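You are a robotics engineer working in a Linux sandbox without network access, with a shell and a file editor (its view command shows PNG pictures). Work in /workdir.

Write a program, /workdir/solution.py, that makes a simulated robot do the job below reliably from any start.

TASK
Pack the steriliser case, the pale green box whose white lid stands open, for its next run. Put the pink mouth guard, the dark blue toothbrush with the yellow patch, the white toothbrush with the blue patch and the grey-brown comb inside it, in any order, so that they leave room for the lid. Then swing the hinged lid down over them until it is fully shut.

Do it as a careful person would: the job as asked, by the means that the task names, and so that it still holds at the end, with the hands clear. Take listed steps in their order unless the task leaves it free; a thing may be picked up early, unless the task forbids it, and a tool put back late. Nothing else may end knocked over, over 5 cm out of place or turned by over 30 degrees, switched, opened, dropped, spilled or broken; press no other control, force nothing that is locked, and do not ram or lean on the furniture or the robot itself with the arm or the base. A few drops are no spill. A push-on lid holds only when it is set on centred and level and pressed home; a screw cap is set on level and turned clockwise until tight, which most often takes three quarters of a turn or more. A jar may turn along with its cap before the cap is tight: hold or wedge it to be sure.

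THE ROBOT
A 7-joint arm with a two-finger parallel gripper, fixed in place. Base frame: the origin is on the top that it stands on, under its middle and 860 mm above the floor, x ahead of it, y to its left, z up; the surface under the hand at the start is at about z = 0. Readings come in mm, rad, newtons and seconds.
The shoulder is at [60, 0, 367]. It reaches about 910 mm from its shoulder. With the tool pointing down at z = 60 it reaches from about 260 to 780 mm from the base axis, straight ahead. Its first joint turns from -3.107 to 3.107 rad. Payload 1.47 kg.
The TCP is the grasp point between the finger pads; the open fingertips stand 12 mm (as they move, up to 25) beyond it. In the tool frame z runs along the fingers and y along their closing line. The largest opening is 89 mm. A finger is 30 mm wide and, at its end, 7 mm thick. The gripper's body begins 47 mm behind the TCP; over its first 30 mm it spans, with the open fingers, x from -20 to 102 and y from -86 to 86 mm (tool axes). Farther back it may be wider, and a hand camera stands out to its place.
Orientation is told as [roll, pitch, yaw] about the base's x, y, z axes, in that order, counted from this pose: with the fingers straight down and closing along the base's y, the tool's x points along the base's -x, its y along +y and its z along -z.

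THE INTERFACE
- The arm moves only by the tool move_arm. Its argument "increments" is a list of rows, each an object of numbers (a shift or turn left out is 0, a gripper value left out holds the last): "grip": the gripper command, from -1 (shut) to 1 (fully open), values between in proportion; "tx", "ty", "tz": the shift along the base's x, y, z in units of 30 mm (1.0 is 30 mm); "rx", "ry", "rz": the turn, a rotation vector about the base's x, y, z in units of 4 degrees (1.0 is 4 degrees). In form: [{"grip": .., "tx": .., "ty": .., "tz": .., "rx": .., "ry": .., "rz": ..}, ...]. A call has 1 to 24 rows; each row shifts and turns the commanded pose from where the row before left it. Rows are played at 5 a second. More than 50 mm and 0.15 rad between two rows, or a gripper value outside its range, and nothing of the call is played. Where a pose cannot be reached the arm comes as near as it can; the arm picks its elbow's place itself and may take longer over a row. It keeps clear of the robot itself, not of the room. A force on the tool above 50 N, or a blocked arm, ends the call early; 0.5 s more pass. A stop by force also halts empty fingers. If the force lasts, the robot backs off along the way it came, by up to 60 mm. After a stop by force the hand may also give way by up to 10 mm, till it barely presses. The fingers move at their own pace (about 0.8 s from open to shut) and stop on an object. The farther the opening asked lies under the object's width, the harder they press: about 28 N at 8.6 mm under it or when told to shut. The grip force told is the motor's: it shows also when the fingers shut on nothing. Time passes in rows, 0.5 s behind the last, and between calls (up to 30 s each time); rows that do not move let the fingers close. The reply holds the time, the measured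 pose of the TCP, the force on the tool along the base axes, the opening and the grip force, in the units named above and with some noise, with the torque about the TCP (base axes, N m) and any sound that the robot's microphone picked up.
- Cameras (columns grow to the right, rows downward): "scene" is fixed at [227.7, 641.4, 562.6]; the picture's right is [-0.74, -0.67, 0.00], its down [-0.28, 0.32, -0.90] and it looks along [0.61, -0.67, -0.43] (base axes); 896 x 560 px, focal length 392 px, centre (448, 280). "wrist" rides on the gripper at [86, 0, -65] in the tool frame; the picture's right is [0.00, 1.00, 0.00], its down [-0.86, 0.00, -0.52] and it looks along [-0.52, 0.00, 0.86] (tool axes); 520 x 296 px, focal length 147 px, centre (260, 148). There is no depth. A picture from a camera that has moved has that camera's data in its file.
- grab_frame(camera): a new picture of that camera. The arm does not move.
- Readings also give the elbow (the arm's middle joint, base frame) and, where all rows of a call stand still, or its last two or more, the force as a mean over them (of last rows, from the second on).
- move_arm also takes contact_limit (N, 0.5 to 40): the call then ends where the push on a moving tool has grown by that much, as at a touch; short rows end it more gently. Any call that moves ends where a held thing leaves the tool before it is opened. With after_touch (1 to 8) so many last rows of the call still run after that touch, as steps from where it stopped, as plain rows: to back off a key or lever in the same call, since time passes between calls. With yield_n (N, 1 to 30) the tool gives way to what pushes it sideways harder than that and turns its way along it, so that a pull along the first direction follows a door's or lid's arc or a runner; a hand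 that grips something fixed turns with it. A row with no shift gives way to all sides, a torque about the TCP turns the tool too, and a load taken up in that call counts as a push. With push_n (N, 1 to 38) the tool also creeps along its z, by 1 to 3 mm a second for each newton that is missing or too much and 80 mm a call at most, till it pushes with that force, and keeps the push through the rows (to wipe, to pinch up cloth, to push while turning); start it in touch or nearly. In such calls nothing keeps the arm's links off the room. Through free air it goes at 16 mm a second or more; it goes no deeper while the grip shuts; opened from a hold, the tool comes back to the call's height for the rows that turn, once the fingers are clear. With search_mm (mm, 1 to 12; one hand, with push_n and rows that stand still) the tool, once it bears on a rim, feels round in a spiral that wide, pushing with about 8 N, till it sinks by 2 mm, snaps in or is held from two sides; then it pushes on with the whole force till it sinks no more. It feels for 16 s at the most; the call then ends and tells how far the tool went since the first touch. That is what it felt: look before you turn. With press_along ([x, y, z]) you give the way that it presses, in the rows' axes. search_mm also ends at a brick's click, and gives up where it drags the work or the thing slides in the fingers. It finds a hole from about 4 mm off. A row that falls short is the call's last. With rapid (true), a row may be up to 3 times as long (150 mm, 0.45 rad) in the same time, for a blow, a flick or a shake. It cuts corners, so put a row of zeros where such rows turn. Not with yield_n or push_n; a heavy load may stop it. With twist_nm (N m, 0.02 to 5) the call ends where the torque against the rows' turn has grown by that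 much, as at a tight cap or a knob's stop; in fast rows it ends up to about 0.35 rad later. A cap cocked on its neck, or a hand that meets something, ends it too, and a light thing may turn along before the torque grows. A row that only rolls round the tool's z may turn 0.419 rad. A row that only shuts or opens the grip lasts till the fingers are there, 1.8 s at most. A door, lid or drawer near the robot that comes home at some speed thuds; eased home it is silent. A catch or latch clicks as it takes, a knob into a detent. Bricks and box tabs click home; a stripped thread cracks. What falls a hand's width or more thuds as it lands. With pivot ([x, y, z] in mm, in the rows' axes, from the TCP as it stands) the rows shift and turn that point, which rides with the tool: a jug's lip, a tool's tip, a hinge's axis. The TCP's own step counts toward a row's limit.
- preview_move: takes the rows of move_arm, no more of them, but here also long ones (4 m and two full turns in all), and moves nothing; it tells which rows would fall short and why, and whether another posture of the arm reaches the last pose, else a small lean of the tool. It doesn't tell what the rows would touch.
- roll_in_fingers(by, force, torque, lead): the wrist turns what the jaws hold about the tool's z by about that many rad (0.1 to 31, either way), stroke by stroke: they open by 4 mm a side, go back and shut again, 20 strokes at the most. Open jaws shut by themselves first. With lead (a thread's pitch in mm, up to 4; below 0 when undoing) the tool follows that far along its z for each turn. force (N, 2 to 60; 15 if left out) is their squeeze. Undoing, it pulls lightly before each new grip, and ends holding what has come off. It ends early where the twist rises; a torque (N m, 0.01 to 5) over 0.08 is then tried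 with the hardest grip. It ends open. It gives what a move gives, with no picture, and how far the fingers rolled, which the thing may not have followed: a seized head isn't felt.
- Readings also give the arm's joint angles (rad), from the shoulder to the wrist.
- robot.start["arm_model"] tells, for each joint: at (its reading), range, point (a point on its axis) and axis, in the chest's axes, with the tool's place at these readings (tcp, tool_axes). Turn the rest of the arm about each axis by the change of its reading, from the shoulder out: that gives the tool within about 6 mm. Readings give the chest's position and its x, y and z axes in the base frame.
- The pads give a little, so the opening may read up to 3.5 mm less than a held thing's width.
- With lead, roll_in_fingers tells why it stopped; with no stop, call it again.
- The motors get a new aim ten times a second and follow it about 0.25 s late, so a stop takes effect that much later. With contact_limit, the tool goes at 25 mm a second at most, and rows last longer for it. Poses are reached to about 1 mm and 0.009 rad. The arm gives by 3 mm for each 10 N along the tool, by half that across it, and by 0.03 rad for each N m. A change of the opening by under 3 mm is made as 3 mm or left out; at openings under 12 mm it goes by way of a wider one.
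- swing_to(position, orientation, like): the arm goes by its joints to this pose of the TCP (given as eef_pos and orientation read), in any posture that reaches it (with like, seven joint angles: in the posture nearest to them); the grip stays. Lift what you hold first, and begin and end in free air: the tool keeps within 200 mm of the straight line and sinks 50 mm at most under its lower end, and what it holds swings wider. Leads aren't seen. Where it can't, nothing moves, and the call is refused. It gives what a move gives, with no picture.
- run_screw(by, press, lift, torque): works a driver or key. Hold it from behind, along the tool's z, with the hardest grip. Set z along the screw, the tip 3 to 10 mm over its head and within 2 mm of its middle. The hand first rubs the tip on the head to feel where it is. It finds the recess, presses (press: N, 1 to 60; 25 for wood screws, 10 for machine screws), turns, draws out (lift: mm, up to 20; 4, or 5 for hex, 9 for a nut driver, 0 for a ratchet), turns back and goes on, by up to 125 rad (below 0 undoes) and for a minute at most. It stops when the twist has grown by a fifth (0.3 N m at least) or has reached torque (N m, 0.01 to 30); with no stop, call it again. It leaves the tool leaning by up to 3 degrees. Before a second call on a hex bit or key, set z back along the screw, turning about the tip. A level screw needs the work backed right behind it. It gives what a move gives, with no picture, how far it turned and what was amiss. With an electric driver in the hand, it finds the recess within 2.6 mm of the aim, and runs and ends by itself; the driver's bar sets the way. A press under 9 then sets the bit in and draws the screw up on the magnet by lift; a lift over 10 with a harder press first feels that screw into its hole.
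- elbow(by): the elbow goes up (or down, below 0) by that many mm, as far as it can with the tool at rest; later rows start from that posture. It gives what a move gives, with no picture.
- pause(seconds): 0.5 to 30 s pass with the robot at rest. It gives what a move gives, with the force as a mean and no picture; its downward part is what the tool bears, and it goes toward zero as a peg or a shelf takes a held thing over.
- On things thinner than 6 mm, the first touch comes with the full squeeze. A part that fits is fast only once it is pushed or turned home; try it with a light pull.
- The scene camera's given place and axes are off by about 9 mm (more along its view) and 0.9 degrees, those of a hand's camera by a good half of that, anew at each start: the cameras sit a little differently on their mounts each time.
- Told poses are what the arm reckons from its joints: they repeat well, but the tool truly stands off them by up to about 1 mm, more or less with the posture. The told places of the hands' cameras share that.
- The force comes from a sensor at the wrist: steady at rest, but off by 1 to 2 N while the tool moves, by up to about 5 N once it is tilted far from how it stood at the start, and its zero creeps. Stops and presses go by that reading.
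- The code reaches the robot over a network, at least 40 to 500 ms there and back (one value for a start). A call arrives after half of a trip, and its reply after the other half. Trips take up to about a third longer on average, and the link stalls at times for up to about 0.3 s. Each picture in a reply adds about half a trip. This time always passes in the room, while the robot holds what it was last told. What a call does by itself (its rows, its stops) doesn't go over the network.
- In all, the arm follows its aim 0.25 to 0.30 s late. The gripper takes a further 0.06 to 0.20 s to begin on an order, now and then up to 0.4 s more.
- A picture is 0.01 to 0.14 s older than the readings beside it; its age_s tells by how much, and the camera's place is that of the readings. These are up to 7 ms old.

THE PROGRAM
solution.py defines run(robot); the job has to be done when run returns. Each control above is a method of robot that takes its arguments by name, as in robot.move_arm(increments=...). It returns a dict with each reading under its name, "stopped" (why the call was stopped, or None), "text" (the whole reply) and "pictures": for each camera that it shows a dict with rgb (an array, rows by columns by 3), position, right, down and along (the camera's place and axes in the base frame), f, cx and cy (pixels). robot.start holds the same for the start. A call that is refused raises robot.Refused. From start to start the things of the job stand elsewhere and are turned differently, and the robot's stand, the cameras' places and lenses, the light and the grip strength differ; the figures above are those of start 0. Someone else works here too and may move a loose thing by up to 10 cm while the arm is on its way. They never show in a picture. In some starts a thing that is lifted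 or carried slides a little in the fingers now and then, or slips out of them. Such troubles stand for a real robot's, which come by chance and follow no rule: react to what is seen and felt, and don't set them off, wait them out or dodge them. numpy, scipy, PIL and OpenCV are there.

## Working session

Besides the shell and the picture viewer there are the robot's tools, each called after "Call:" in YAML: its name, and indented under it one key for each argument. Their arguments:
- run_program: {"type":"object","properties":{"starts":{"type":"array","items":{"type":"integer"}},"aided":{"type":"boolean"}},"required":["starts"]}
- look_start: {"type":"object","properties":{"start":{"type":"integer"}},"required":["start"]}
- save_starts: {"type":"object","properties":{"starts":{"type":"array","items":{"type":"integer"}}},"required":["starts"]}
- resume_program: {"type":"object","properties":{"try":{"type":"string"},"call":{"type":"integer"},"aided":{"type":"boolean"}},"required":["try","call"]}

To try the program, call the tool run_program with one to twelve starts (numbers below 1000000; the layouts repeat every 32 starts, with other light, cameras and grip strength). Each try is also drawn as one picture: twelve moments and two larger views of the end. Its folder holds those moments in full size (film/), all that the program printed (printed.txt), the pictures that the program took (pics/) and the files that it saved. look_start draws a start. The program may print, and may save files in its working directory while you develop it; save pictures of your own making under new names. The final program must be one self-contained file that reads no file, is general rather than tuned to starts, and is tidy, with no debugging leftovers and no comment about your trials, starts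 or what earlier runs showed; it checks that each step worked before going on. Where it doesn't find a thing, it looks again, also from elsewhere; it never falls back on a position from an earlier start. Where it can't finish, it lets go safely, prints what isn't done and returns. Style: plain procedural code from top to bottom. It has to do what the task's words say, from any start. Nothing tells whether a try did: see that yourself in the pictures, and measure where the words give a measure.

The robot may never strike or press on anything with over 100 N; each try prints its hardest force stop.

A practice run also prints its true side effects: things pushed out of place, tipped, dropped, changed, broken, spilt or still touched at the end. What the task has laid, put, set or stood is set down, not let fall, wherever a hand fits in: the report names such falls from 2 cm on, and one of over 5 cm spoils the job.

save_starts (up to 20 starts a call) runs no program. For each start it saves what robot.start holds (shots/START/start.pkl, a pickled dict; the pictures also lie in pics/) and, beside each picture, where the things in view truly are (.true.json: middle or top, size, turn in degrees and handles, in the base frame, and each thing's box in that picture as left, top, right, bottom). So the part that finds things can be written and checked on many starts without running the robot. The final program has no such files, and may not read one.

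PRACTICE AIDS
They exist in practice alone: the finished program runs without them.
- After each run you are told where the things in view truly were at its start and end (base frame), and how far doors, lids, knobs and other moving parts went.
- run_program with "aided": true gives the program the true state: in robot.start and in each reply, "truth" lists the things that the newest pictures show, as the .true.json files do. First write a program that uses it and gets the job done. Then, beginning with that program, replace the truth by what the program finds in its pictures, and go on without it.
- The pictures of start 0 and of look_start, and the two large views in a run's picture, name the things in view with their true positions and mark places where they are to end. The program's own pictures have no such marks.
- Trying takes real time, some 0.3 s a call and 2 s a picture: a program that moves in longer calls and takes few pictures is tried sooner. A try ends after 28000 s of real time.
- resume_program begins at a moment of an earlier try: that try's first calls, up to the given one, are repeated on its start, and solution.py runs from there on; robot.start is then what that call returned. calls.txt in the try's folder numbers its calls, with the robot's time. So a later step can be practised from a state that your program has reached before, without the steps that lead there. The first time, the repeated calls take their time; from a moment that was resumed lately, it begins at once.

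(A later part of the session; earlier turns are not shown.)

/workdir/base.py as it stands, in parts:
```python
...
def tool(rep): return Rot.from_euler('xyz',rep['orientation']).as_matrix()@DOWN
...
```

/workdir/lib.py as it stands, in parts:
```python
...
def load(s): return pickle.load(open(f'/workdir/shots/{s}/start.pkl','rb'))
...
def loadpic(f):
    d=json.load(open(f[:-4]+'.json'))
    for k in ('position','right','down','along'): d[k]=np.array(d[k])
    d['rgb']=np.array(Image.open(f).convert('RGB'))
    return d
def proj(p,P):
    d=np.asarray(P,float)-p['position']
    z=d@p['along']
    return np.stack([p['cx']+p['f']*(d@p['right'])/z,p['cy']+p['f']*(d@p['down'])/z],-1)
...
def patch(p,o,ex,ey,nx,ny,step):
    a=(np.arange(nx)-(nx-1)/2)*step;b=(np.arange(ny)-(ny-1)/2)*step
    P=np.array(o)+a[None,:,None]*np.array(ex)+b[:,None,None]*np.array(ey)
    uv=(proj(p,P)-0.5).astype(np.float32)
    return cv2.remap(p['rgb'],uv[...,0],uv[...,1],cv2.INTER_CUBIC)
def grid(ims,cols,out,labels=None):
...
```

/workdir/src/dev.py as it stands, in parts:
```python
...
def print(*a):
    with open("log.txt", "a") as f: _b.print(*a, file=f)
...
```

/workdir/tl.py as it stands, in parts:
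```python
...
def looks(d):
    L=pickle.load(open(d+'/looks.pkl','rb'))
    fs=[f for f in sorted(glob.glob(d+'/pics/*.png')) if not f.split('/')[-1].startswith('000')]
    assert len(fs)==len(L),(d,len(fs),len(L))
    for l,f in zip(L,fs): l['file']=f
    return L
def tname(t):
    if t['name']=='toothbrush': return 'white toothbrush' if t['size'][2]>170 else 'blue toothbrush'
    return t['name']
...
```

Call:
run_program:
  starts: [5,6,7,10,16,25,30,0]
  aided: true

```text
start 5: the program ran to its end; ended at 217 s after 89 calls; force stops 0; side effects: none; picture: runs/008_start5/film.png
truly, at the start (base frame, mm): mouth guard middle [226.0, -191.0, 6.0], turned 60.0 degrees; UV steriliser middle [191.0, -505.0, 35.0], turned -140.0 degrees; toothbrush middle [384.0, -454.0, 6.0], turned -137.0 degrees; toothbrush middle [405.0, -386.0, 6.0], turned -137.0 degrees; comb middle [611.0, -481.0, 3.0], turned -114.0 degrees; UV steriliser lid middle [245.0, -568.0, 145.0], turned to 100.1 degrees (shut 0.0, open 105.0)
truly, at the end (base frame, mm): UV steriliser middle [191.0, -505.0, 35.0], turned -140.0 degrees; UV steriliser lid middle [187.0, -500.0, 76.0], turned to -0.0 degrees (shut 0.0, open 105.0); UV steriliser start button middle [113.0, -483.0, 35.0], slid to -0.0 (shut 0.0, open 3.0); UV steriliser cord middle [256.0, -579.0, 36.0]; red gel nail stand middle [85.0, -410.0, 13.0], turned 135.0 degrees; UV steriliser plug middle [195.0, -613.0, 22.0], turned 134.0 degrees; teal gel nail stand middle [49.0, -304.0, 13.0], turned 135.0 degrees; nail lamp middle [-112.0, -508.0, 46.0], turned 135.0 degrees; brass hoop middle [304.0, -700.0, 3.0], turned 135.0 degrees; gold ring middle [375.0, -643.0, 3.0], turned 135.0 degrees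; nail polish bottle middle [-71.0, -311.0, 36.0], turned 135.0 degrees; nail polish bottle middle [-42.0, -255.0, 36.0], turned 155.0 degrees; ultrasonic bath start button middle [341.0, -812.0, 55.0], slid to -0.0 (shut 0.0, open 3.0); silver bangle middle [396.0, -750.0, 4.0], turned 135.0 degrees; wax tin middle [-120.0, -191.0, 35.0], turned 135.0 degrees
truly, parts that move: UV steriliser lid turns from 0 (shut) to 105 (open) degrees: 100.1 at the start, -0 to 100.2 on the way, -0 at the end; UV steriliser start button slides from 0 (shut) to 3 (open) mm: -0 at the start, -0 to -0 on the way, -0 at the end; nail lamp start button slides from 0 (shut) to 3 (open) mm: -0 at the start, -0 to -0 on the way, -0 at the end; ultrasonic bath start button slides from 0 (shut) to 3 (open) mm: -0 at the start, -0 to -0 on the way, -0 at the end; ultrasonic bath lid turns from 0 (shut) to 105 (open) degrees: -0 at the start, -0 to -0 on the way, -0 at the end; nail drawer slides from 0 (shut) to 400 (open) mm: 0 at the start, 0 to 0 on the way, 0 at the end; battery drawer slides from 0 (shut) to 400 (open) mm: 0 at the start, 0 to 0 on the way, 0 at the end; wax warmer dial turns from 0 (shut) to 240 (open) degrees: 0 at the start, 0 to 0 on the way, 0 at the end

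start 6: the program ran to its end; ended at 265 s after 117 calls; force stops 1, the hardest at 59 N; side effects: uv box tipped; uv box plug tipped; uv box was pushed out of place; uv box start was pressed out of turn; picture: runs/008_start6/film.png
truly, at the start (base frame, mm): mouth guard middle [191.0, -79.0, 6.0], turned 174.0 degrees; UV steriliser middle [396.0, -274.0, 38.0], turned 70.0 degrees; toothbrush middle [443.0, -49.0, 6.0], turned -92.0 degrees; toothbrush middle [409.0, 14.0, 6.0], turned -92.0 degrees; comb middle [585.0, 90.0, 3.0], turned -145.0 degrees; UV steriliser lid middle [318.0, -243.0, 148.0], turned to 100.7 degrees (shut 0.0, open 105.0); sun lotion bottle middle [305.0, -550.0, 681.0], turned -173.0 degrees; make-up remover bottle middle [390.0, -550.0, 674.0], turned -180.0 degrees; nail lamp start button middle [130.0, -440.0, 94.0], slid to -0.0 (shut 0.0, open 3.0); sonic fluid bottle middle [475.0, -550.0, 666.0], turned 173.0 degrees; face wash bottle middle [30.0, -550.0, 659.0], turned -180.0 degrees; nail lamp middle [130.0, -438.0, 46.0], turned -180.0 degrees; UV steriliser plug middle [350.0, -466.0, 22.0], turned -180.0 degrees; UV steriliser cord middle [355.0, -341.0, 19.0]; nail lamp plug middle [80.0, -614.0, 130.0], turned -180.0 degrees; foot bath bottle middle [560.0, -550.0, 681.0], turned -173.0 degrees
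truly, at the end (base frame, mm): mouth guard middle [403.0, -229.0, 141.0], turned 74.0 degrees; UV steriliser middle [364.0, -262.0, 73.0], turned 65.0 degrees; toothbrush middle [356.0, -262.0, 25.0], turned -26.0 degrees; toothbrush middle [357.0, -237.0, 27.0], turned -26.0 degrees; comb middle [333.0, -269.0, 35.0], turned 59.0 degrees; UV steriliser lid middle [244.0, -207.0, 31.0], turned to 101.9 degrees (shut 0.0, open 105.0); UV steriliser start button middle [404.0, -231.0, 136.0], slid to -0.0 (shut 0.0, open 3.0); UV steriliser cord middle [347.0, -337.0, 45.0]; brass hoop middle [560.0, -280.0, 3.0], turned -180.0 degrees; gold ring middle [570.0, -190.0, 3.0], turned -180.0 degrees; red gel nail stand middle [196.0, -231.0, 13.0], turned -180.0 degrees; ultrasonic bath start button middle [665.0, -333.0, 55.0], slid to -0.0 (shut 0.0, open 3.0); nail lamp start button middle [130.0, -440.0, 94.0], slid to -0.0 (shut 0.0, open 3.0); silver bangle middle [660.0, -250.0, 4.0], turned 180.0 degrees; ultrasonic bath lid middle [700.0, -423.0, 114.0], turned to -0.0 degrees (shut 0.0, open 105.0); nail lamp middle [130.0, -438.0, 46.0], turned -180.0 degrees
truly, parts that move: UV steriliser lid turns from 0 (shut) to 105 (open) degrees: 100.7 at the start, 57.1 to 105 on the way, 101.9 at the end; nail lamp start button slides from 0 (shut) to 3 (open) mm: -0 at the start, -0 to -0 on the way, -0 at the end; ultrasonic bath start button slides from 0 (shut) to 3 (open) mm: -0 at the start, -0 to -0 on the way, -0 at the end; ultrasonic bath lid turns from 0 (shut) to 105 (open) degrees: -0 at the start, -0 to -0 on the way, -0 at the end; nail drawer slides from 0 (shut) to 400 (open) mm: 0 at the start, 0 to 0 on the way, 0 at the end; UV steriliser start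 button slides from 0 (shut) to 3 (open) mm: -0 at the start, -0 to 3 on the way, -0 at the end; wax warmer dial turns from 0 (shut) to 240 (open) degrees: 0 at the start, 0 to 0 on the way, 0 at the end

start 7: the program ran to its end; ended at 211 s after 103 calls; force stops 0; side effects: comb was dropped, not set down; comb was let fall 12 cm into its place; picture: runs/008_start7/film.png
truly, at the start (base frame, mm): mouth guard middle [97.0, -187.0, 6.0], turned 20.0 degrees; UV steriliser middle [121.0, -487.0, 35.0], turned 87.0 degrees; toothbrush middle [314.0, -383.0, 6.0], turned -137.0 degrees; toothbrush middle [334.0, -315.0, 6.0], turned -137.0 degrees; comb middle [389.0, -199.0, 3.0], turned -31.0 degrees; UV steriliser lid middle [38.0, -483.0, 145.0], turned to 100.1 degrees (shut 0.0, open 105.0)
truly, at the end (base frame, mm): UV steriliser middle [121.0, -487.0, 35.0], turned 87.0 degrees; UV steriliser lid middle [127.0, -487.0, 76.0], turned to -0.0 degrees (shut 0.0, open 105.0); UV steriliser cord middle [26.0, -539.0, 14.0]; brass hoop middle [233.0, -629.0, 3.0], turned 135.0 degrees; gold ring middle [304.0, -573.0, 3.0], turned 135.0 degrees; red gel nail stand middle [14.0, -339.0, 13.0], turned 135.0 degrees; UV steriliser plug middle [-49.0, -616.0, 22.0], turned 135.0 degrees; silver bangle middle [325.0, -679.0, 4.0], turned 135.0 degrees; ultrasonic bath lid middle [231.0, -829.0, 114.0], turned to -0.0 degrees (shut 0.0, open 105.0); nail lamp start button middle [-184.0, -438.0, 94.0], slid to -0.0 (shut 0.0, open 3.0); water jug middle [474.0, -643.0, 73.0], turned 25.0 degrees; teal gel nail stand middle [-21.0, -233.0, 13.0], turned 135.0 degrees; ultrasonic bath middle [234.0, -826.0, 55.0], turned 135.0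 degrees; nail lamp middle [-182.0, -437.0, 46.0], turned 135.0 degrees; nail polish bottle middle [-141.0, -240.0, 36.0], turned 135.0 degrees
truly, parts that move: UV steriliser lid turns from 0 (shut) to 105 (open) degrees: 100.1 at the start, -0 to 100.2 on the way, -0 at the end; UV steriliser start button slides from 0 (shut) to 3 (open) mm: -0 at the start, -0 to -0 on the way, -0 at the end; ultrasonic bath start button slides from 0 (shut) to 3 (open) mm: -0 at the start, -0 to -0 on the way, -0 at the end; nail lamp start button slides from 0 (shut) to 3 (open) mm: -0 at the start, -0 to -0 on the way, -0 at the end; ultrasonic bath lid turns from 0 (shut) to 105 (open) degrees: -0 at the start, -0 to -0 on the way, -0 at the end; wax warmer dial turns from 0 (shut) to 240 (open) degrees: 0 at the start, 0 to 0 on the way, 0 at the end

start 10: the program ran to its end; ended at 212 s after 112 calls; force stops 0; side effects: retainer was dropped, not set down; comb was dropped, not set down; mouth guard was let fall 9 cm into its place; comb was let fall 11 cm into its place; picture: runs/008_start10/film.png
truly, at the start (base frame, mm): mouth guard middle [236.0, 219.0, 6.0], turned -36.0 degrees; UV steriliser middle [409.0, 192.0, 35.0], turned -127.0 degrees; toothbrush middle [383.0, 314.0, 6.0], turned -47.0 degrees; toothbrush middle [315.0, 334.0, 6.0], turned -47.0 degrees; comb middle [426.0, 515.0, 3.0], turned 88.0 degrees; UV steriliser lid middle [474.0, 142.0, 145.0], turned to 100.0 degrees (shut 0.0, open 105.0); UV steriliser start button middle [328.0, 197.0, 35.0], slid to -0.0 (shut 0.0, open 3.0); water jug middle [643.0, 474.0, 73.0], turned 115.0 degrees; gold ring middle [573.0, 304.0, 3.0], turned -135.0 degrees
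truly, at the end (base frame, mm): 
truly, parts that move: UV steriliser lid turns from 0 (shut) to 105 (open) degrees: 100 at the start, 100 to 100.4 on the way, 100.4 at the end; UV steriliser start button slides from 0 (shut) to 3 (open) mm: -0 at the start, -0 to -0 on the way, -0 at the end; nail lamp start button slides from 0 (shut) to 3 (open) mm: -0 at the start, -0 to -0 on the way, -0 at the end; wax warmer dial turns from 0 (shut) to 240 (open) degrees: 0 at the start, 0 to 0 on the way, 0 at the end; ultrasonic bath start button slides from 0 (shut) to 3 (open) mm: -0 at the start, -0 to -0 on the way, -0 at the end; ultrasonic bath lid turns from 0 (shut) to 105 (open) degrees: -0 at the start, -0 to -0 on the way, -0 at the end

start 16: the program ran to its end; ended at 246 s after 105 calls; force stops 0; side effects: none; picture: runs/008_start16/film.png
truly, at the start (base frame, mm): mouth guard middle [208.0, 327.0, 6.0], turned 110.0 degrees; UV steriliser middle [481.0, 69.0, 39.0], turned 126.0 degrees; toothbrush middle [383.0, 314.0, 6.0], turned -47.0 degrees; toothbrush middle [315.0, 334.0, 6.0], turned -47.0 degrees; comb middle [492.0, 347.0, 3.0], turned -139.0 degrees; UV steriliser lid middle [411.0, 17.0, 144.0], turned to 98.5 degrees (shut 0.0, open 105.0)
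truly, at the end (base frame, mm): UV steriliser middle [482.0, 70.0, 38.0], turned 126.0 degrees; UV steriliser lid middle [487.0, 75.0, 79.0], turned to -0.0 degrees (shut 0.0, open 105.0); UV steriliser cord middle [516.0, 24.0, 20.0]; UV steriliser plug middle [611.0, -43.0, 21.0], turned -135.0 degrees; brass hoop middle [629.0, 233.0, 3.0], turned -135.0 degrees; red gel nail stand middle [339.0, 14.0, 13.0], turned -135.0 degrees; gold ring middle [573.0, 304.0, 3.0], turned -135.0 degrees; nail lamp start button middle [438.0, -184.0, 94.0], slid to -0.0 (shut 0.0, open 3.0); ultrasonic bath start button middle [741.0, 270.0, 55.0], slid to -0.0 (shut 0.0, open 3.0); nail lamp middle [437.0, -182.0, 46.0], turned -135.0 degrees; silver bangle middle [679.0, 325.0, 4.0], turned -135.0 degrees; ultrasonic bath lid middle [829.0, 231.0, 114.0], turned to -0.0 degrees (shut 0.0, open 105.0); teal gel nail stand middle [233.0, -21.0, 13.0], turned -135.0 degrees; ultrasonic bath middle [826.0, 235.0, 55.0], turned -135.0 degrees; nail polish bottle middle [240.0, -141.0, 36.0], turned -135.0 degrees; water jug middle [643.0, 473.0, 73.0], turned 115.0 degrees
truly, parts that move: UV steriliser lid turns from 0 (shut) to 105 (open) degrees: 98.5 at the start, -0 to 100.6 on the way, -0 at the end; nail lamp start button slides from 0 (shut) to 3 (open) mm: -0 at the start, -0 to -0 on the way, -0 at the end; wax warmer dial turns from 0 (shut) to 240 (open) degrees: 0 at the start, 0 to 0 on the way, 0 at the end; UV steriliser start button slides from 0 (shut) to 3 (open) mm: -0 at the start, -0 to -0 on the way, -0 at the end; ultrasonic bath start button slides from 0 (shut) to 3 (open) mm: -0 at the start, -0 to -0 on the way, -0 at the end; ultrasonic bath lid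 turns from 0 (shut) to 105 (open) degrees: -0 at the start, -0 to -0 on the way, -0 at the end

start 25: the program crashed; ended at 0 s after 1 calls; force stops 0; side effects: none; picture: runs/008_start25/film.png
truly, at the start (base frame, mm): mouth guard middle [209.0, -58.0, 6.0], turned -8.0 degrees; UV steriliser middle [77.0, -485.0, 38.0], turned -131.0 degrees; toothbrush middle [314.0, -383.0, 6.0], turned -137.0 degrees; toothbrush middle [334.0, -315.0, 6.0], turned -137.0 degrees; comb middle [468.0, -337.0, 3.0], turned -47.0 degrees; UV steriliser lid middle [144.0, -540.0, 147.0], turned to 103.0 degrees (shut 0.0, open 105.0); nail lamp start button middle [-184.0, -438.0, 94.0], slid to -0.0 (shut 0.0, open 3.0); UV steriliser plug middle [-51.0, -617.0, 22.0], turned 134.0 degrees; nail lamp middle [-182.0, -437.0, 46.0], turned 135.0 degrees; UV steriliser cord middle [61.0, -586.0, 13.0]; nail lamp plug middle [-342.0, -526.0, 130.0], turned 135.0 degrees; red gel nail stand middle [14.0, -339.0, 13.0], turned 135.0 degrees
truly, at the end (base frame, mm): mouth guard middle [209.0, -58.0, 6.0], turned -8.0 degrees; UV steriliser middle [77.0, -485.0, 38.0], turned -131.0 degrees; toothbrush middle [314.0, -383.0, 6.0], turned -137.0 degrees; toothbrush middle [334.0, -315.0, 6.0], turned -137.0 degrees; comb middle [468.0, -337.0, 3.0], turned -47.0 degrees; UV steriliser lid middle [144.0, -540.0, 147.0], turned to 103.0 degrees (shut 0.0, open 105.0); nail lamp start button middle [-184.0, -438.0, 94.0], slid to -0.0 (shut 0.0, open 3.0); UV steriliser plug middle [-51.0, -617.0, 22.0], turned 134.0 degrees; nail lamp middle [-182.0, -437.0, 46.0], turned 135.0 degrees; UV steriliser cord middle [61.0, -586.0, 13.0]; nail lamp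 plug middle [-342.0, -526.0, 130.0], turned 135.0 degrees; red gel nail stand middle [14.0, -339.0, 13.0], turned 135.0 degrees
truly, parts that move: UV steriliser lid turns from 0 (shut) to 105 (open) degrees: 103 at the start, 103 to 103 on the way, 103 at the end; nail lamp start button slides from 0 (shut) to 3 (open) mm: -0 at the start, -0 to -0 on the way, -0 at the end
Traceback (most recent call last):
  File "solution.py", line 520, in run
    survey(job)
    ~~~~~~^^^^^
  File "solution.py", line 292, in survey
    if not unfold(job, survey_pose(job, a0)): raise Unfinished("swing")
                                              ^^^^^^^^^^^^^^^^^^^^^^^^^
<run_path>.Unfinished: swing

start 30: the program ran to its end; ended at 170 s after 86 calls; force stops 0; side effects: none; picture: runs/008_start30/film.png
truly, at the start (base frame, mm): mouth guard middle [128.0, -168.0, 6.0], turned 51.0 degrees; UV steriliser middle [177.0, -438.0, 35.0], turned 113.0 degrees; toothbrush middle [314.0, -383.0, 6.0], turned -137.0 degrees; toothbrush middle [334.0, -315.0, 6.0], turned -137.0 degrees; comb middle [475.0, -322.0, 3.0], turned 33.0 degrees; UV steriliser lid middle [101.0, -471.0, 145.0], turned to 100.1 degrees (shut 0.0, open 105.0); gold ring middle [304.0, -573.0, 3.0], turned 135.0 degrees
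truly, at the end (base frame, mm): UV steriliser middle [177.0, -438.0, 35.0], turned 113.0 degrees; UV steriliser lid middle [183.0, -436.0, 76.0], turned to -0.0 degrees (shut 0.0, open 105.0); gold ring middle [304.0, -573.0, 3.0], turned 135.0 degrees; UV steriliser cord middle [40.0, -520.0, 16.0]; brass hoop middle [233.0, -629.0, 3.0], turned 135.0 degrees; red gel nail stand middle [14.0, -339.0, 13.0], turned 135.0 degrees; silver bangle middle [325.0, -679.0, 4.0], turned 135.0 degrees; teal gel nail stand middle [-21.0, -233.0, 13.0], turned 135.0 degrees; water jug middle [474.0, -643.0, 73.0], turned 25.0 degrees; UV steriliser plug middle [-49.0, -615.0, 22.0], turned 135.0 degrees; nail lamp start button middle [-184.0, -438.0, 94.0], slid to -0.0 (shut 0.0, open 3.0); ultrasonic bath lid middle [231.0, -829.0, 114.0], turned to -0.0 degrees (shut 0.0, open 105.0); nail lamp middle [-182.0, -437.0, 46.0], turned 135.0 degrees; ultrasonic bath middle [234.0, -826.0, 55.0], turned 135.0 degrees; nail polish bottle middle [-141.0, -240.0, 36.0], turned 135.0 degrees; nail polish bottle middle [-113.0, -184.0, 36.0], turned 155.0 degrees
truly, parts that move: UV steriliser lid turns from 0 (shut) to 105 (open) degrees: 100.1 at the start, -0 to 100.2 on the way, -0 at the end; UV steriliser start button slides from 0 (shut) to 3 (open) mm: -0 at the start, -0 to -0 on the way, -0 at the end; ultrasonic bath start button slides from 0 (shut) to 3 (open) mm: -0 at the start, -0 to -0 on the way, -0 at the end; nail lamp start button slides from 0 (shut) to 3 (open) mm: -0 at the start, -0 to -0 on the way, -0 at the end; ultrasonic bath lid turns from 0 (shut) to 105 (open) degrees: -0 at the start, -0 to -0 on the way, -0 at the end; wax warmer dial turns from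 0 (shut) to 240 (open) degrees: 0 at the start, 0 to 0 on the way, 0 at the end

start 0: the program ran to its end; ended at 197 s after 99 calls; force stops 0; side effects: none; picture: runs/008_start0/film.png
truly, at the start (base frame, mm): mouth guard middle [341.0, 127.0, 6.0], turned -28.0 degrees; UV steriliser middle [535.0, -299.0, 38.0], turned -96.0 degrees; toothbrush middle [592.0, -49.0, 6.0], turned -92.0 degrees; toothbrush middle [559.0, 13.0, 6.0], turned -92.0 degrees; comb middle [749.0, 34.0, 3.0], turned 102.0 degrees; UV steriliser lid middle [622.0, -306.0, 147.0], turned to 103.5 degrees (shut 0.0, open 105.0); red gel nail stand middle [350.0, -230.0, 13.0], turned 180.0 degrees; teal gel nail stand middle [250.0, -180.0, 13.0], turned 180.0 degrees; UV steriliser start button middle [464.0, -337.0, 39.0], slid to -0.0 (shut 0.0, open 3.0)
truly, at the end (base frame, mm): UV steriliser middle [536.0, -299.0, 38.0], turned -97.0 degrees; UV steriliser lid middle [530.0, -297.0, 79.0], turned to -0.0 degrees (shut 0.0, open 105.0); UV steriliser cord middle [577.0, -391.0, 12.0]; UV steriliser plug middle [501.0, -476.0, 21.0], turned 171.0 degrees; red gel nail stand middle [350.0, -230.0, 13.0], turned 180.0 degrees; nail lamp start button middle [280.0, -440.0, 94.0], slid to -0.0 (shut 0.0, open 3.0); brass hoop middle [710.0, -280.0, 3.0], turned 180.0 degrees; nail lamp middle [280.0, -438.0, 46.0], turned 180.0 degrees; gold ring middle [720.0, -190.0, 3.0], turned 180.0 degrees; teal gel nail stand middle [250.0, -180.0, 13.0], turned 180.0 degrees; ultrasonic bath start button middle [815.0, -333.0, 55.0], slid to -0.0 (shut 0.0, open 3.0); nail polish bottle middle [170.0, -270.0, 36.0], turned 180.0 degrees; silver bangle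 middle [810.0, -250.0, 4.0], turned 180.0 degrees; ultrasonic bath lid middle [850.0, -423.0, 114.0], turned to -0.0 degrees (shut 0.0, open 105.0); nail polish bottle middle [150.0, -210.0, 36.0], turned -160.0 degrees; ultrasonic bath middle [850.0, -419.0, 55.0], turned 180.0 degrees
truly, parts that move: UV steriliser lid turns from 0 (shut) to 105 (open) degrees: 103.5 at the start, -0 to 105 on the way, -0 at the end; UV steriliser start button slides from 0 (shut) to 3 (open) mm: -0 at the start, -0 to -0 on the way, -0 at the end; nail lamp start button slides from 0 (shut) to 3 (open) mm: -0 at the start, -0 to -0 on the way, -0 at the end; wax warmer dial turns from 0 (shut) to 240 (open) degrees: 0 at the start, 0 to 0 on the way, 0 at the end; ultrasonic bath start button slides from 0 (shut) to 3 (open) mm: -0 at the start, -0 to -0 on the way, -0 at the end; ultrasonic bath lid turns from 0 (shut) to 105 (open) degrees: -0 at the start, -0 to -0 on the way, -0 at the end; nail drawer slides from 0 (shut) to 400 (open) mm: 0 at the start, 0 to 0 on the way, 0 at the end; battery drawer slides from 0 (shut) to 400 (open) mm: 0 at the start, 0 to 0 on the way, 0 at the end
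```

```bash
cd /workdir
for s in 6 7 10; do echo == $s; grep -nE 'STOP|RETRY|thud|  grasp|release|height|preview|lid top' runs/008_start$s/log.txt | sed -E 's/ q\[[^]]*\]//; s/; the commanded.*//' | cut -c1-200 | awk '/preview/{n++; if(n>3) next} {print}'; python3 tl.py 008_start$s | cut -c1-260; done
```

```text
== 6
6:  grasp comb (array([0., 0.]), 0, 3, 0, 0) 0.4 twist 25
13:  release comb (180, 0, 0, array([-14.,  -9.,  45.]), np.float64(5.3), np.float64(22.0), 3)
19:  height comb -0.2 [-0.07, 0.06, 0.0]
23:  grasp blue toothbrush (array([12.,  0.]), 0, 0, 0, 0) 0.1 twist 7
29:  release blue toothbrush (180, 0, -8, array([-12.,   7.,  45.]), np.float64(7.1), np.float64(22.0), 7)
34:  height blue toothbrush 4.9 [0.01, -0.03, 0.01]
38:  grasp white toothbrush (array([12.,  0.]), 0, 0, 0, 0) 0.0 twist -2
44:  release white toothbrush (180, 0, 0, array([-12., -12.,  43.]), np.float64(7.9), np.float64(19.0), 6)
49:  height white toothbrush 8.4 [-0.03, -0.01, 0.01]
53:  grasp mouth guard (array([-9.28130361, -1.58605752]), 150, 0, -16, 0) 19.0 twist -7
54:   t148 hover mouth guard p[248, -112, 163] e58.9 w88.4 F[0.0, 0.0, -0.2]  STOP stopped in row 18: the force on the tool passed its limit at 59 N (the readings are from after the stop)
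59:  RETRY mouth guard
61:  grasp mouth guard (array([ 9.28130361, -1.58605752]), 30, 3, -32, 0) 26.2 twist 52
67:  RETRY mouth guard
69:  grasp mouth guard (array([ 9.28130361, -1.58605752]), 30, 0, 32, 0) 27.5 twist -128
76:  RETRY mouth guard
78:  grasp mouth guard (array([-9.28130361, -1.58605752]), 150, 0, -16, 0) 58.7 twist -4
84:  release mouth guard (np.int64(-90), -16, 0, array([ 32., -13.,  44.]), np.float64(13.5), np.float64(10.5), 6)
88:  height mouth guard 80.0 [0.11, -0.08, -0.02]
89:  RETRY mouth guard
100:  lid top 94.30000000000001
runs/008_start6
  027 47 carry comb  | comb (415, -295, 129, 70, 1, 125, 134) inhand [ 0. -1. 24.]
  037 63 laid comb  | comb (400, -291, 24, 70, 1, 20, 29) | lid (101.1,)
  049 87 carry blue toothbrush  | blue  (422, -280, 133, 162, 91, 124, 141) inhand [-13.  -3.  20.]
  058 103 laid blue toothbrush  | blue  (389, -270, 29, -156, 93, 18, 39) | comb (404, -293, 24, 70, 1, 20, 29) | lid (101.5,)
  071 126 carry white toothbrush  | white (440, -233, 131, 179, 91, 123, 140) inhand [-64.  -3.  20.]
  079 141 laid white toothbrush  | UV st (396, -274, 38, 70, 2, 0, 76) | blue  (389, -270, 29, -157, 93, 18, 39) | white (427, -233, 57, 75, 72, 25, 89) | comb (404, -293, 25, 70, 2, 20, 29) | lid (101.6,)
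  083 147 hover mouth guard  | UV st (396, -274, 38, 70, 1, 0, 76) | comb (404, -294, 24, 70, 1, 20, 29) | lid (104.4,)
  090 159 lost mouth guard  | UV st (333, -273, 69, 55, 85, 1, 136) | blue  (335, -279, 20, -37, 92, 7, 32) | white (338, -252, 21, -36, 90, 12, 30) | comb (309, -280, 25, 47, 171, 18, 32) | lid (57.1,)
  094 165 hover mouth guard  | UV st (333, -273, 69, 55, 85, 1, 137) | blue  (334, -279, 20, -37, 92, 8, 33) | comb (309, -280, 25, 47, 171, 19, 32) | lid (59.6,)
  101 176 lost mouth guard  | UV st (361, -273, 73, 62, 68, 0, 147) | blue  (351, -273, 25, -30, 92, 12, 39) | white (354, -247, 29, -30, 90, 18, 40) | comb (327, -278, 36, 55, 171, 30, 43) | lid (105.0,)
  114 198 lost mouth guard  | mouth (188, -77, 6, 177, 0, 0, 12) | UV st (365, -263, 73, 66, 68, 0, 147) | blue  (355, -263, 25, -26, 91, 13, 38) | white (357, -238, 29, -26, 90, 18, 39) | comb (332, -270, 36, 58, 171, 30, 43)
  126 225 carry mouth guard  | mouth (386, -243, 167, -175, 0, 161, 173) inhand [-8.  6. 23.] | UV st (365, -264, 73, 65, 68, 0, 147) | blue  (356, -263, 25, -27, 92, 12, 39) | white (358, -238, 28, -27, 90, 17, 39) | comb (333, -270, 36, 58, 172, 30, 42) | li
  130 231 lost mouth guard  | mouth (376, -214, 146, 76, 15, 134, 159) | UV st (358, -259, 72, 65, 75, 0, 144) | blue  (354, -261, 23, -26, 92, 10, 36) | white (355, -236, 25, -26, 90, 14, 36) | comb (330, -268, 32, 58, 178, 28, 35) | lid (91.6,)
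  145 264 end  | mouth (403, -229, 141, 74, 20, 126, 155) | UV st (364, -262, 73, 65, 70, 0, 146) | blue  (356, -262, 25, -26, 92, 11, 38) | white (357, -237, 27, -26, 90, 17, 38) | comb (333, -269, 35, 59, 173, 29, 41) | lid (101.9,)
== 7
6:  grasp comb (array([0., 0.]), 0, 0, 0, 0) 0.0 twist 0
12:  release comb (180, 0, 0, array([-15.,  -7.,  44.]), np.float64(5.2), np.float64(25.0), 3)
13:   t38 carry comb p[146, -503, 150] e0.8 w0.0 F[-0.2, -0.4, 0.0]  STOP stopped in row 23: the held thing left the tool
14:  RETRY comb
16:  grasp blue toothbrush (array([12.,  0.]), 0, 0, 0, 0) 0.2 twist 11
22:  RETRY blue toothbrush
24:  grasp blue toothbrush (array([12.,  0.]), 0, 0, 0, 0) 0.2 twist 10
30:  release blue toothbrush (180, 0, -8, array([-12.,   8.,  45.]), np.float64(6.1), np.float64(22.0), 8)
35:  height blue toothbrush 4.4 [0.08, -0.01, 0.0]
39:  grasp white toothbrush (array([12.,  0.]), 0, 0, 0, 0) 0.1 twist 4
45:  release white toothbrush (180, 0, 0, array([-13., -12.,  44.]), np.float64(8.5), np.float64(19.0), 6)
50:  height white toothbrush 5.6 [0.06, -0.02, 0.01]
54:  grasp mouth guard (array([  0.95565746, -13.62418632]), 75, 3, -8, 0) 4.0 twist -7
59:   t135 grasp mouth guard p[104, -207, 64] e0.8 w0.0 F[-0.2, 0.0, 0.4]  STOP stopped in row 5: the held thing left the tool
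62:  RETRY mouth guard
64:  grasp mouth guard (array([ -0.95565746, -13.62418632]), 105, 3, -8, 0) 4.3 twist 21
70:  release mouth guard (np.int64(-90), -8, 0, array([ 21., -16.,  43.]), np.float64(16.5), np.float64(19.0), 6)
75:  height mouth guard 16.6 [0.07, 0.03, -0.02]
83:   t197 lid p[180, -490, 91] e0.6 w50.1 F[1.9, -0.8, -0.1] ['heard: thud'] 
88:  lid top 80.79999999999998
runs/008_start7
  025 39 lost comb  | comb (133, -499, 21, -79, 180, 18, 24)
  037 53 lost blue toothbrush  | blue  (365, -455, 6, -138, 90, -1, 12)
  050 72 carry blue toothbrush  | blue  (148, -487, 130, 176, 90, 122, 138) inhand [-12.  -5.  19.]
  059 87 laid blue toothbrush  | blue  (113, -486, 24, 174, 88, 13, 36) | comb (136, -499, 21, -79, 180, 18, 24)
  071 107 carry white toothbrush  | white (151, -487, 130, 180, 90, 123, 137) inhand [-13.  -5.  20.]
  079 121 laid white toothbrush  | white (140, -487, 28, 177, 90, 17, 38) | comb (137, -499, 21, -79, 180, 18, 24) | lid (100.2,)
  093 140 lost mouth guard  | mouth (101, -191, 6, 19, 0, 0, 12)
  105 162 carry mouth guard  | mouth (131, -462, 131, 75, 1, 125, 137) inhand [-14.  -4.  21.]
  113 174 laid mouth guard  | mouth (122, -462, 38, 75, 7, 28, 47) | blue  (113, -487, 24, 174, 88, 13, 36) | white (143, -487, 28, 177, 90, 17, 38)
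  128 210 end  | mouth (121, -462, 37, 75, 7, 28, 47) | comb (136, -499, 21, -79, 180, 18, 24) | lid (-0.0,)
== 10
6:  grasp comb (array([0., 0.]), 0, 0, 0, 0) 0.6 twist 33
12:  release comb (180, 0, 0, array([-15., -10.,  44.]), np.float64(4.7), np.float64(22.0), 3)
13:   t35 carry comb p[401, 244, 185] e42.9 w0.0 F[-0.6, 0.2, 0.1]  STOP stopped in row 17: the held thing left the tool
14:  RETRY comb
16:  grasp blue toothbrush (array([57.,  0.]), 15, 0, -8, 0) 26.3 twist 16
22:  release blue toothbrush (0, -8, 0, array([58., -4., 46.]), np.float64(8.9), np.float64(9.7), 6)
28:  height blue toothbrush 2.8 [-0.05, -0.06, -0.01]
32:  grasp white toothbrush (array([12.,  0.]), 0, 0, 0, 0) 0.1 twist -7
39:  release white toothbrush (180, 0, 0, array([-11., -12.,  44.]), np.float64(8.4), np.float64(19.0), 6)
44:  height white toothbrush 16.3 [-0.06, -0.01, 0.0]
48:  grasp mouth guard (array([ 3.33429343, -7.7990103 ]), 60, 0, 8, 0) 3.1 twist -27
54:  release mouth guard (np.int64(-90), 2, 0, array([18.,  6., 47.]), np.float64(9.3), np.float64(13.4), 9)
55:   t123 carry mouth guard p[211, 200, 182] e170.3 w0.0 F[0.5, 0.6, 0.1] ['heard: thud'] STOP stopped in row 5: the held thing left the tool
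56:  RETRY mouth guard
58:  grasp mouth guard (array([ -0.95565746, -13.62418632]), 105, 0, -16, 0) 6.8 twist -29
65:  RETRY mouth guard
67:  grasp mouth guard (array([ 3.33429343, -7.7990103 ]), 60, 3, 24, 0) 9.1 twist 110
74:  RETRY mouth guard
76:  grasp mouth guard (array([  0.95565746, -13.62418632]), 75, 0, -8, -3) 13.9 twist -58
84:  RETRY mouth guard
90:   t199 lid p[362, 228, 91] e0.4 w49.9 F[-0.5, 1.3, -1.4] ['heard: thud'] 
95:  lid top 80.69999999999999
runs/008_start10
  025 35 lost comb  | comb (447, 225, 48, 65, 24, 18, 78) | lid (100.1,)
  039 58 carry blue toothbrush  | blue  (393, 208, 125, 166, 92, 115, 134) inhand [-57.  -2.  33.]
  048 71 laid blue toothbrush  | blue  (407, 189, 45, 67, 73, 15, 75) | comb (442, 225, 47, 53, 24, 18, 76) | lid (100.3,)
  061 93 carry white toothbrush  | white (386, 209, 130, -45, 89, 122, 137) inhand [-10.  -4.  20.]
  069 105 laid white toothbrush  | blue  (412, 184, 29, 136, 88, 19, 39) | white (399, 201, 24, -38, 90, 17, 30) | comb (443, 219, 21, 54, 0, 18, 24) | lid (100.4,)
  082 124 lost mouth guard  | mouth (192, 172, 6, -80, 180, 0, 12)
  094 139 lost mouth guard  | mouth (190, 179, 6, -77, 180, 0, 12)
```

```bash
cd /workdir
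python3 - <<'E'
from tl import *
ims=[]
for d in ('006_start4','008_start5','008_start7','008_start30'):
    l=[l for l in looks('runs/'+d) if l['stage'].startswith('hover comb')][0]
    p=loadpic(l['file']);R=tool(l);t=np.array(l['eef_pos'])
    print(((p['position']-t)@R).round(2),(p['along']@R).round(4),(p['right']@R).round(4),l['width'])
    im=cv2.resize((255*(p['rgb']/255)**.45).astype(np.uint8),None,fx=4,fy=4,interpolation=cv2.INTER_CUBIC)
    g=l['width']/2
    for s in (1,-1):
        for P in ([-15,g,12.3],[15,g,12.3],[15,g+7,12.3],[-15,g,-25],[15,g+7,-3],[15,g+14,-3],[15,g+14,-25]):
            u=proj(p,t+R@(np.array(P)*[1,s,1]))*4
            cv2.circle(im,tuple(u.astype(int)),2,(0,255,0),-1)
    ims.append(np.hstack([im[690:1130,500:840],im[690:1130,1240:1580]]))
grid(ims,2,'v/a.jpg')
E
```

```text
[ 86.42   0.46 -64.  ] [-5.175e-01 -2.000e-04  8.557e-01] [-1.6e-03  1.0e+00 -7.0e-04] 88.8
[ 86.68  -0.34 -64.78] [-0.5163 -0.0019  0.8565] [-7.0000e-04  1.0001e+00  1.8000e-03] 88.7
[ 85.99   0.15 -64.49] [-0.5173 -0.0026  0.8559] [-5.0e-04  1.0e+00  2.7e-03] 88.8
[ 85.65  -0.19 -63.64] [-0.5166 -0.0014  0.8563] [3.000e-04 9.999e-01 1.800e-03] 88.8
```

View /workdir/v/a.jpg

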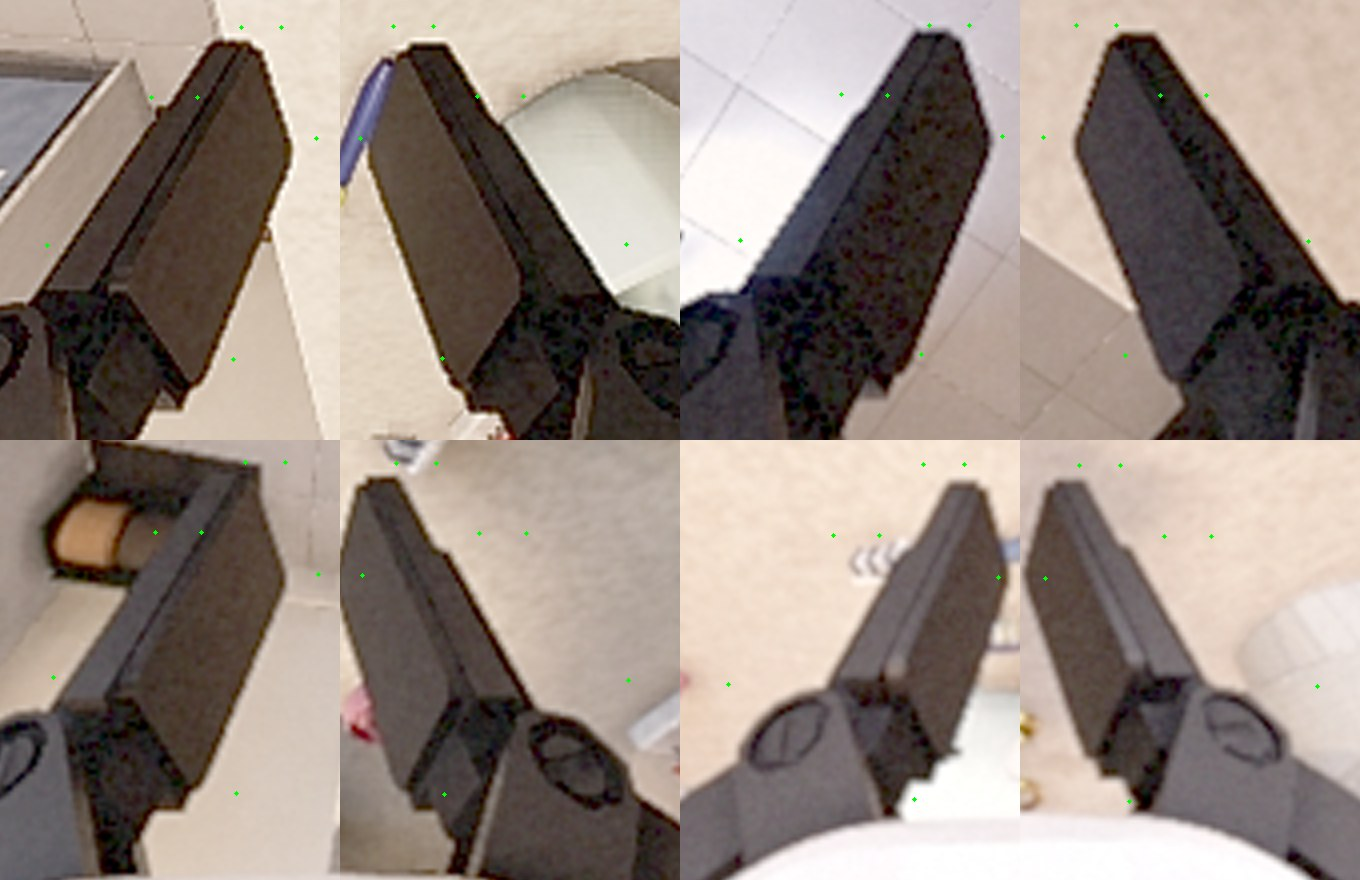

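```bash
cd /workdir; cat > refcal.py <<'E'
from tl import *
from scipy.optimize import least_squares
from scipy.spatial.transform import Rotation as Rot
import os
def fix(p,c):
    A=np.array([p['right'],p['down'],p['along']]).T
    B=A@Rot.from_rotvec(c[3:]).as_matrix()
    return dict(p,position=p['position']+A@c[:3],right=B[:,0],down=B[:,1],along=B[:,2])
def refcal(d):
    if os.path.exists('v/cal_'+os.path.basename(d)+'.npy'): return np.load('v/cal_'+os.path.basename(d)+'.npy')
    P=[loadpic(l['file']) for l in looks(d) if l['camera']=='wrist']+[loadpic(d+'/pics/000_wrist.png')]
    sift=cv2.SIFT_create(contrastThreshold=.02,enable_precise_upscale=True)
    K=[sift.detectAndCompute(cv2.cvtColor(p['rgb'],cv2.COLOR_RGB2GRAY),None) for p in P]
    M=[]
    for i in range(len(P)):
        for j in range(i):
            if np.linalg.norm(P[i]['position']-P[j]['position'])<60: continue
            for a,b in cv2.BFMatcher().knnMatch(K[i][1],K[j][1],k=2):
                u,v=np.array(K[i][0][a.queryIdx].pt),np.array(K[j][0][a.trainIdx].pt)
                if a.distance<.72*b.distance and np.linalg.norm(u-v)>3: M.append((i,j,*u,*v))
    M=np.array(M);I=M[:,0].astype(int);J=M[:,1].astype(int)
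    n=lambda u:np.c_[(u[:,0]+.5-260)/147.3,(u[:,1]+.5-148)/147.3,np.ones(len(u))]
    a,b=n(M[:,2:4]),n(M[:,4:6])
    def res(c):
        Q=[fix(p,c) for p in P];A=np.array([[q['right'],q['down'],q['along']] for q in Q]);T=np.array([q['position'] for q in Q])
        ra=np.einsum('ni,nij->nj',a,A[I]);rb=np.einsum('ni,nij->nj',b,A[J]);t=T[J]-T[I]
        la=np.einsum('nij,nj->ni',A[I],np.cross(t,rb));lb=np.einsum('nij,nj->ni',A[J],np.cross(t,ra))
        return 147.3*(la*a).sum(1)/np.sqrt((la[:,:2]**2).sum(1)+(lb[:,:2]**2).sum(1))
    c=np.zeros(6)
    for s in (4,1.5,.5): c=least_squares(res,c,loss='cauchy',f_scale=s,x_scale=[1,1,1,.003,.003,.003]).x
    r=res(c);print(d,len(M),(abs(r)<1).sum(),np.median(abs(r[abs(r)<2])).round(2),c[:3].round(1),np.degrees(c[3:]).round(2))
    np.save('v/cal_'+os.path.basename(d)+'.npy',c);return c
if __name__=='__main__':
    for d in sys.argv[1:]: refcal(d)
E
python3 refcal.py runs/006_start4 runs/008_start{5,7,10,16,30,0}
python3 - <<'E'
from refcal import *
ims=[]
for d in ('runs/006_start4','runs/008_start30'):
    c=refcal(d);L=looks(d)
    l=[l for l in L if l['stage']=='laid comb'][0];p=fix(loadpic(l['file']),c)
    T={tname(t):t for k in L[:6] for t in k['truth']};t=T['UV steriliser'];a=np.radians(t['yaw']);ex=np.array([np.cos(a),np.sin(a),0]);ey=np.array([-np.sin(a),np.cos(a),0]);o=np.array(t['centre'])*[1,1,0]
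    ims.append(patch(p,o+[0,0,70],ex,-ey,900,600,1/3))
    l=[l for l in L if l['stage']=='case'][0];p=fix(loadpic(l['file']),c)
    th=np.radians(100.1);er=-ey*np.cos(th)+np.array([0,0,1])*np.sin(th)
    ims.append(patch(p,o+[0,0,73]+67*ey+70*er,ex,-er,900,600,1/3))
for im in ims:
    for k in range(-14,15):
        for j in range(-9,10): cv2.circle(im,(450+30*k,300+30*j),2 if k%5==0 and j%5==0 else 1,(0,0,255),-1)
grid(ims,2,'v/a.jpg')
E
```

```text
runs/006_start4 2103 601 0.14 [ 1.3 -0.5  4.5] [-0.03  0.12 -0.3 ]
runs/008_start5 3282 542 0.3 [-1.3 -0.   5.3] [-0.32 -0.66 -0.01]
runs/008_start7 5203 1664 0.23 [ 5.6 -0.5 -2. ] [-0.    0.26 -0.07]
runs/008_start10 5231 2809 0.13 [-6.5  3.1 -8.6] [ 0.13 -0.01  0.03]
runs/008_start16 4064 1297 0.21 [-4.5  1.1 10.5] [ 0.   -0.49 -0.65]
runs/008_start30 3537 995 0.28 [  0.1  -4.1 -13.6] [-0.03  0.3   0.07]
runs/008_start0 2972 651 0.32 [-1.7 -4.   0.2] [ 0.21 -0.4   0.03]
```

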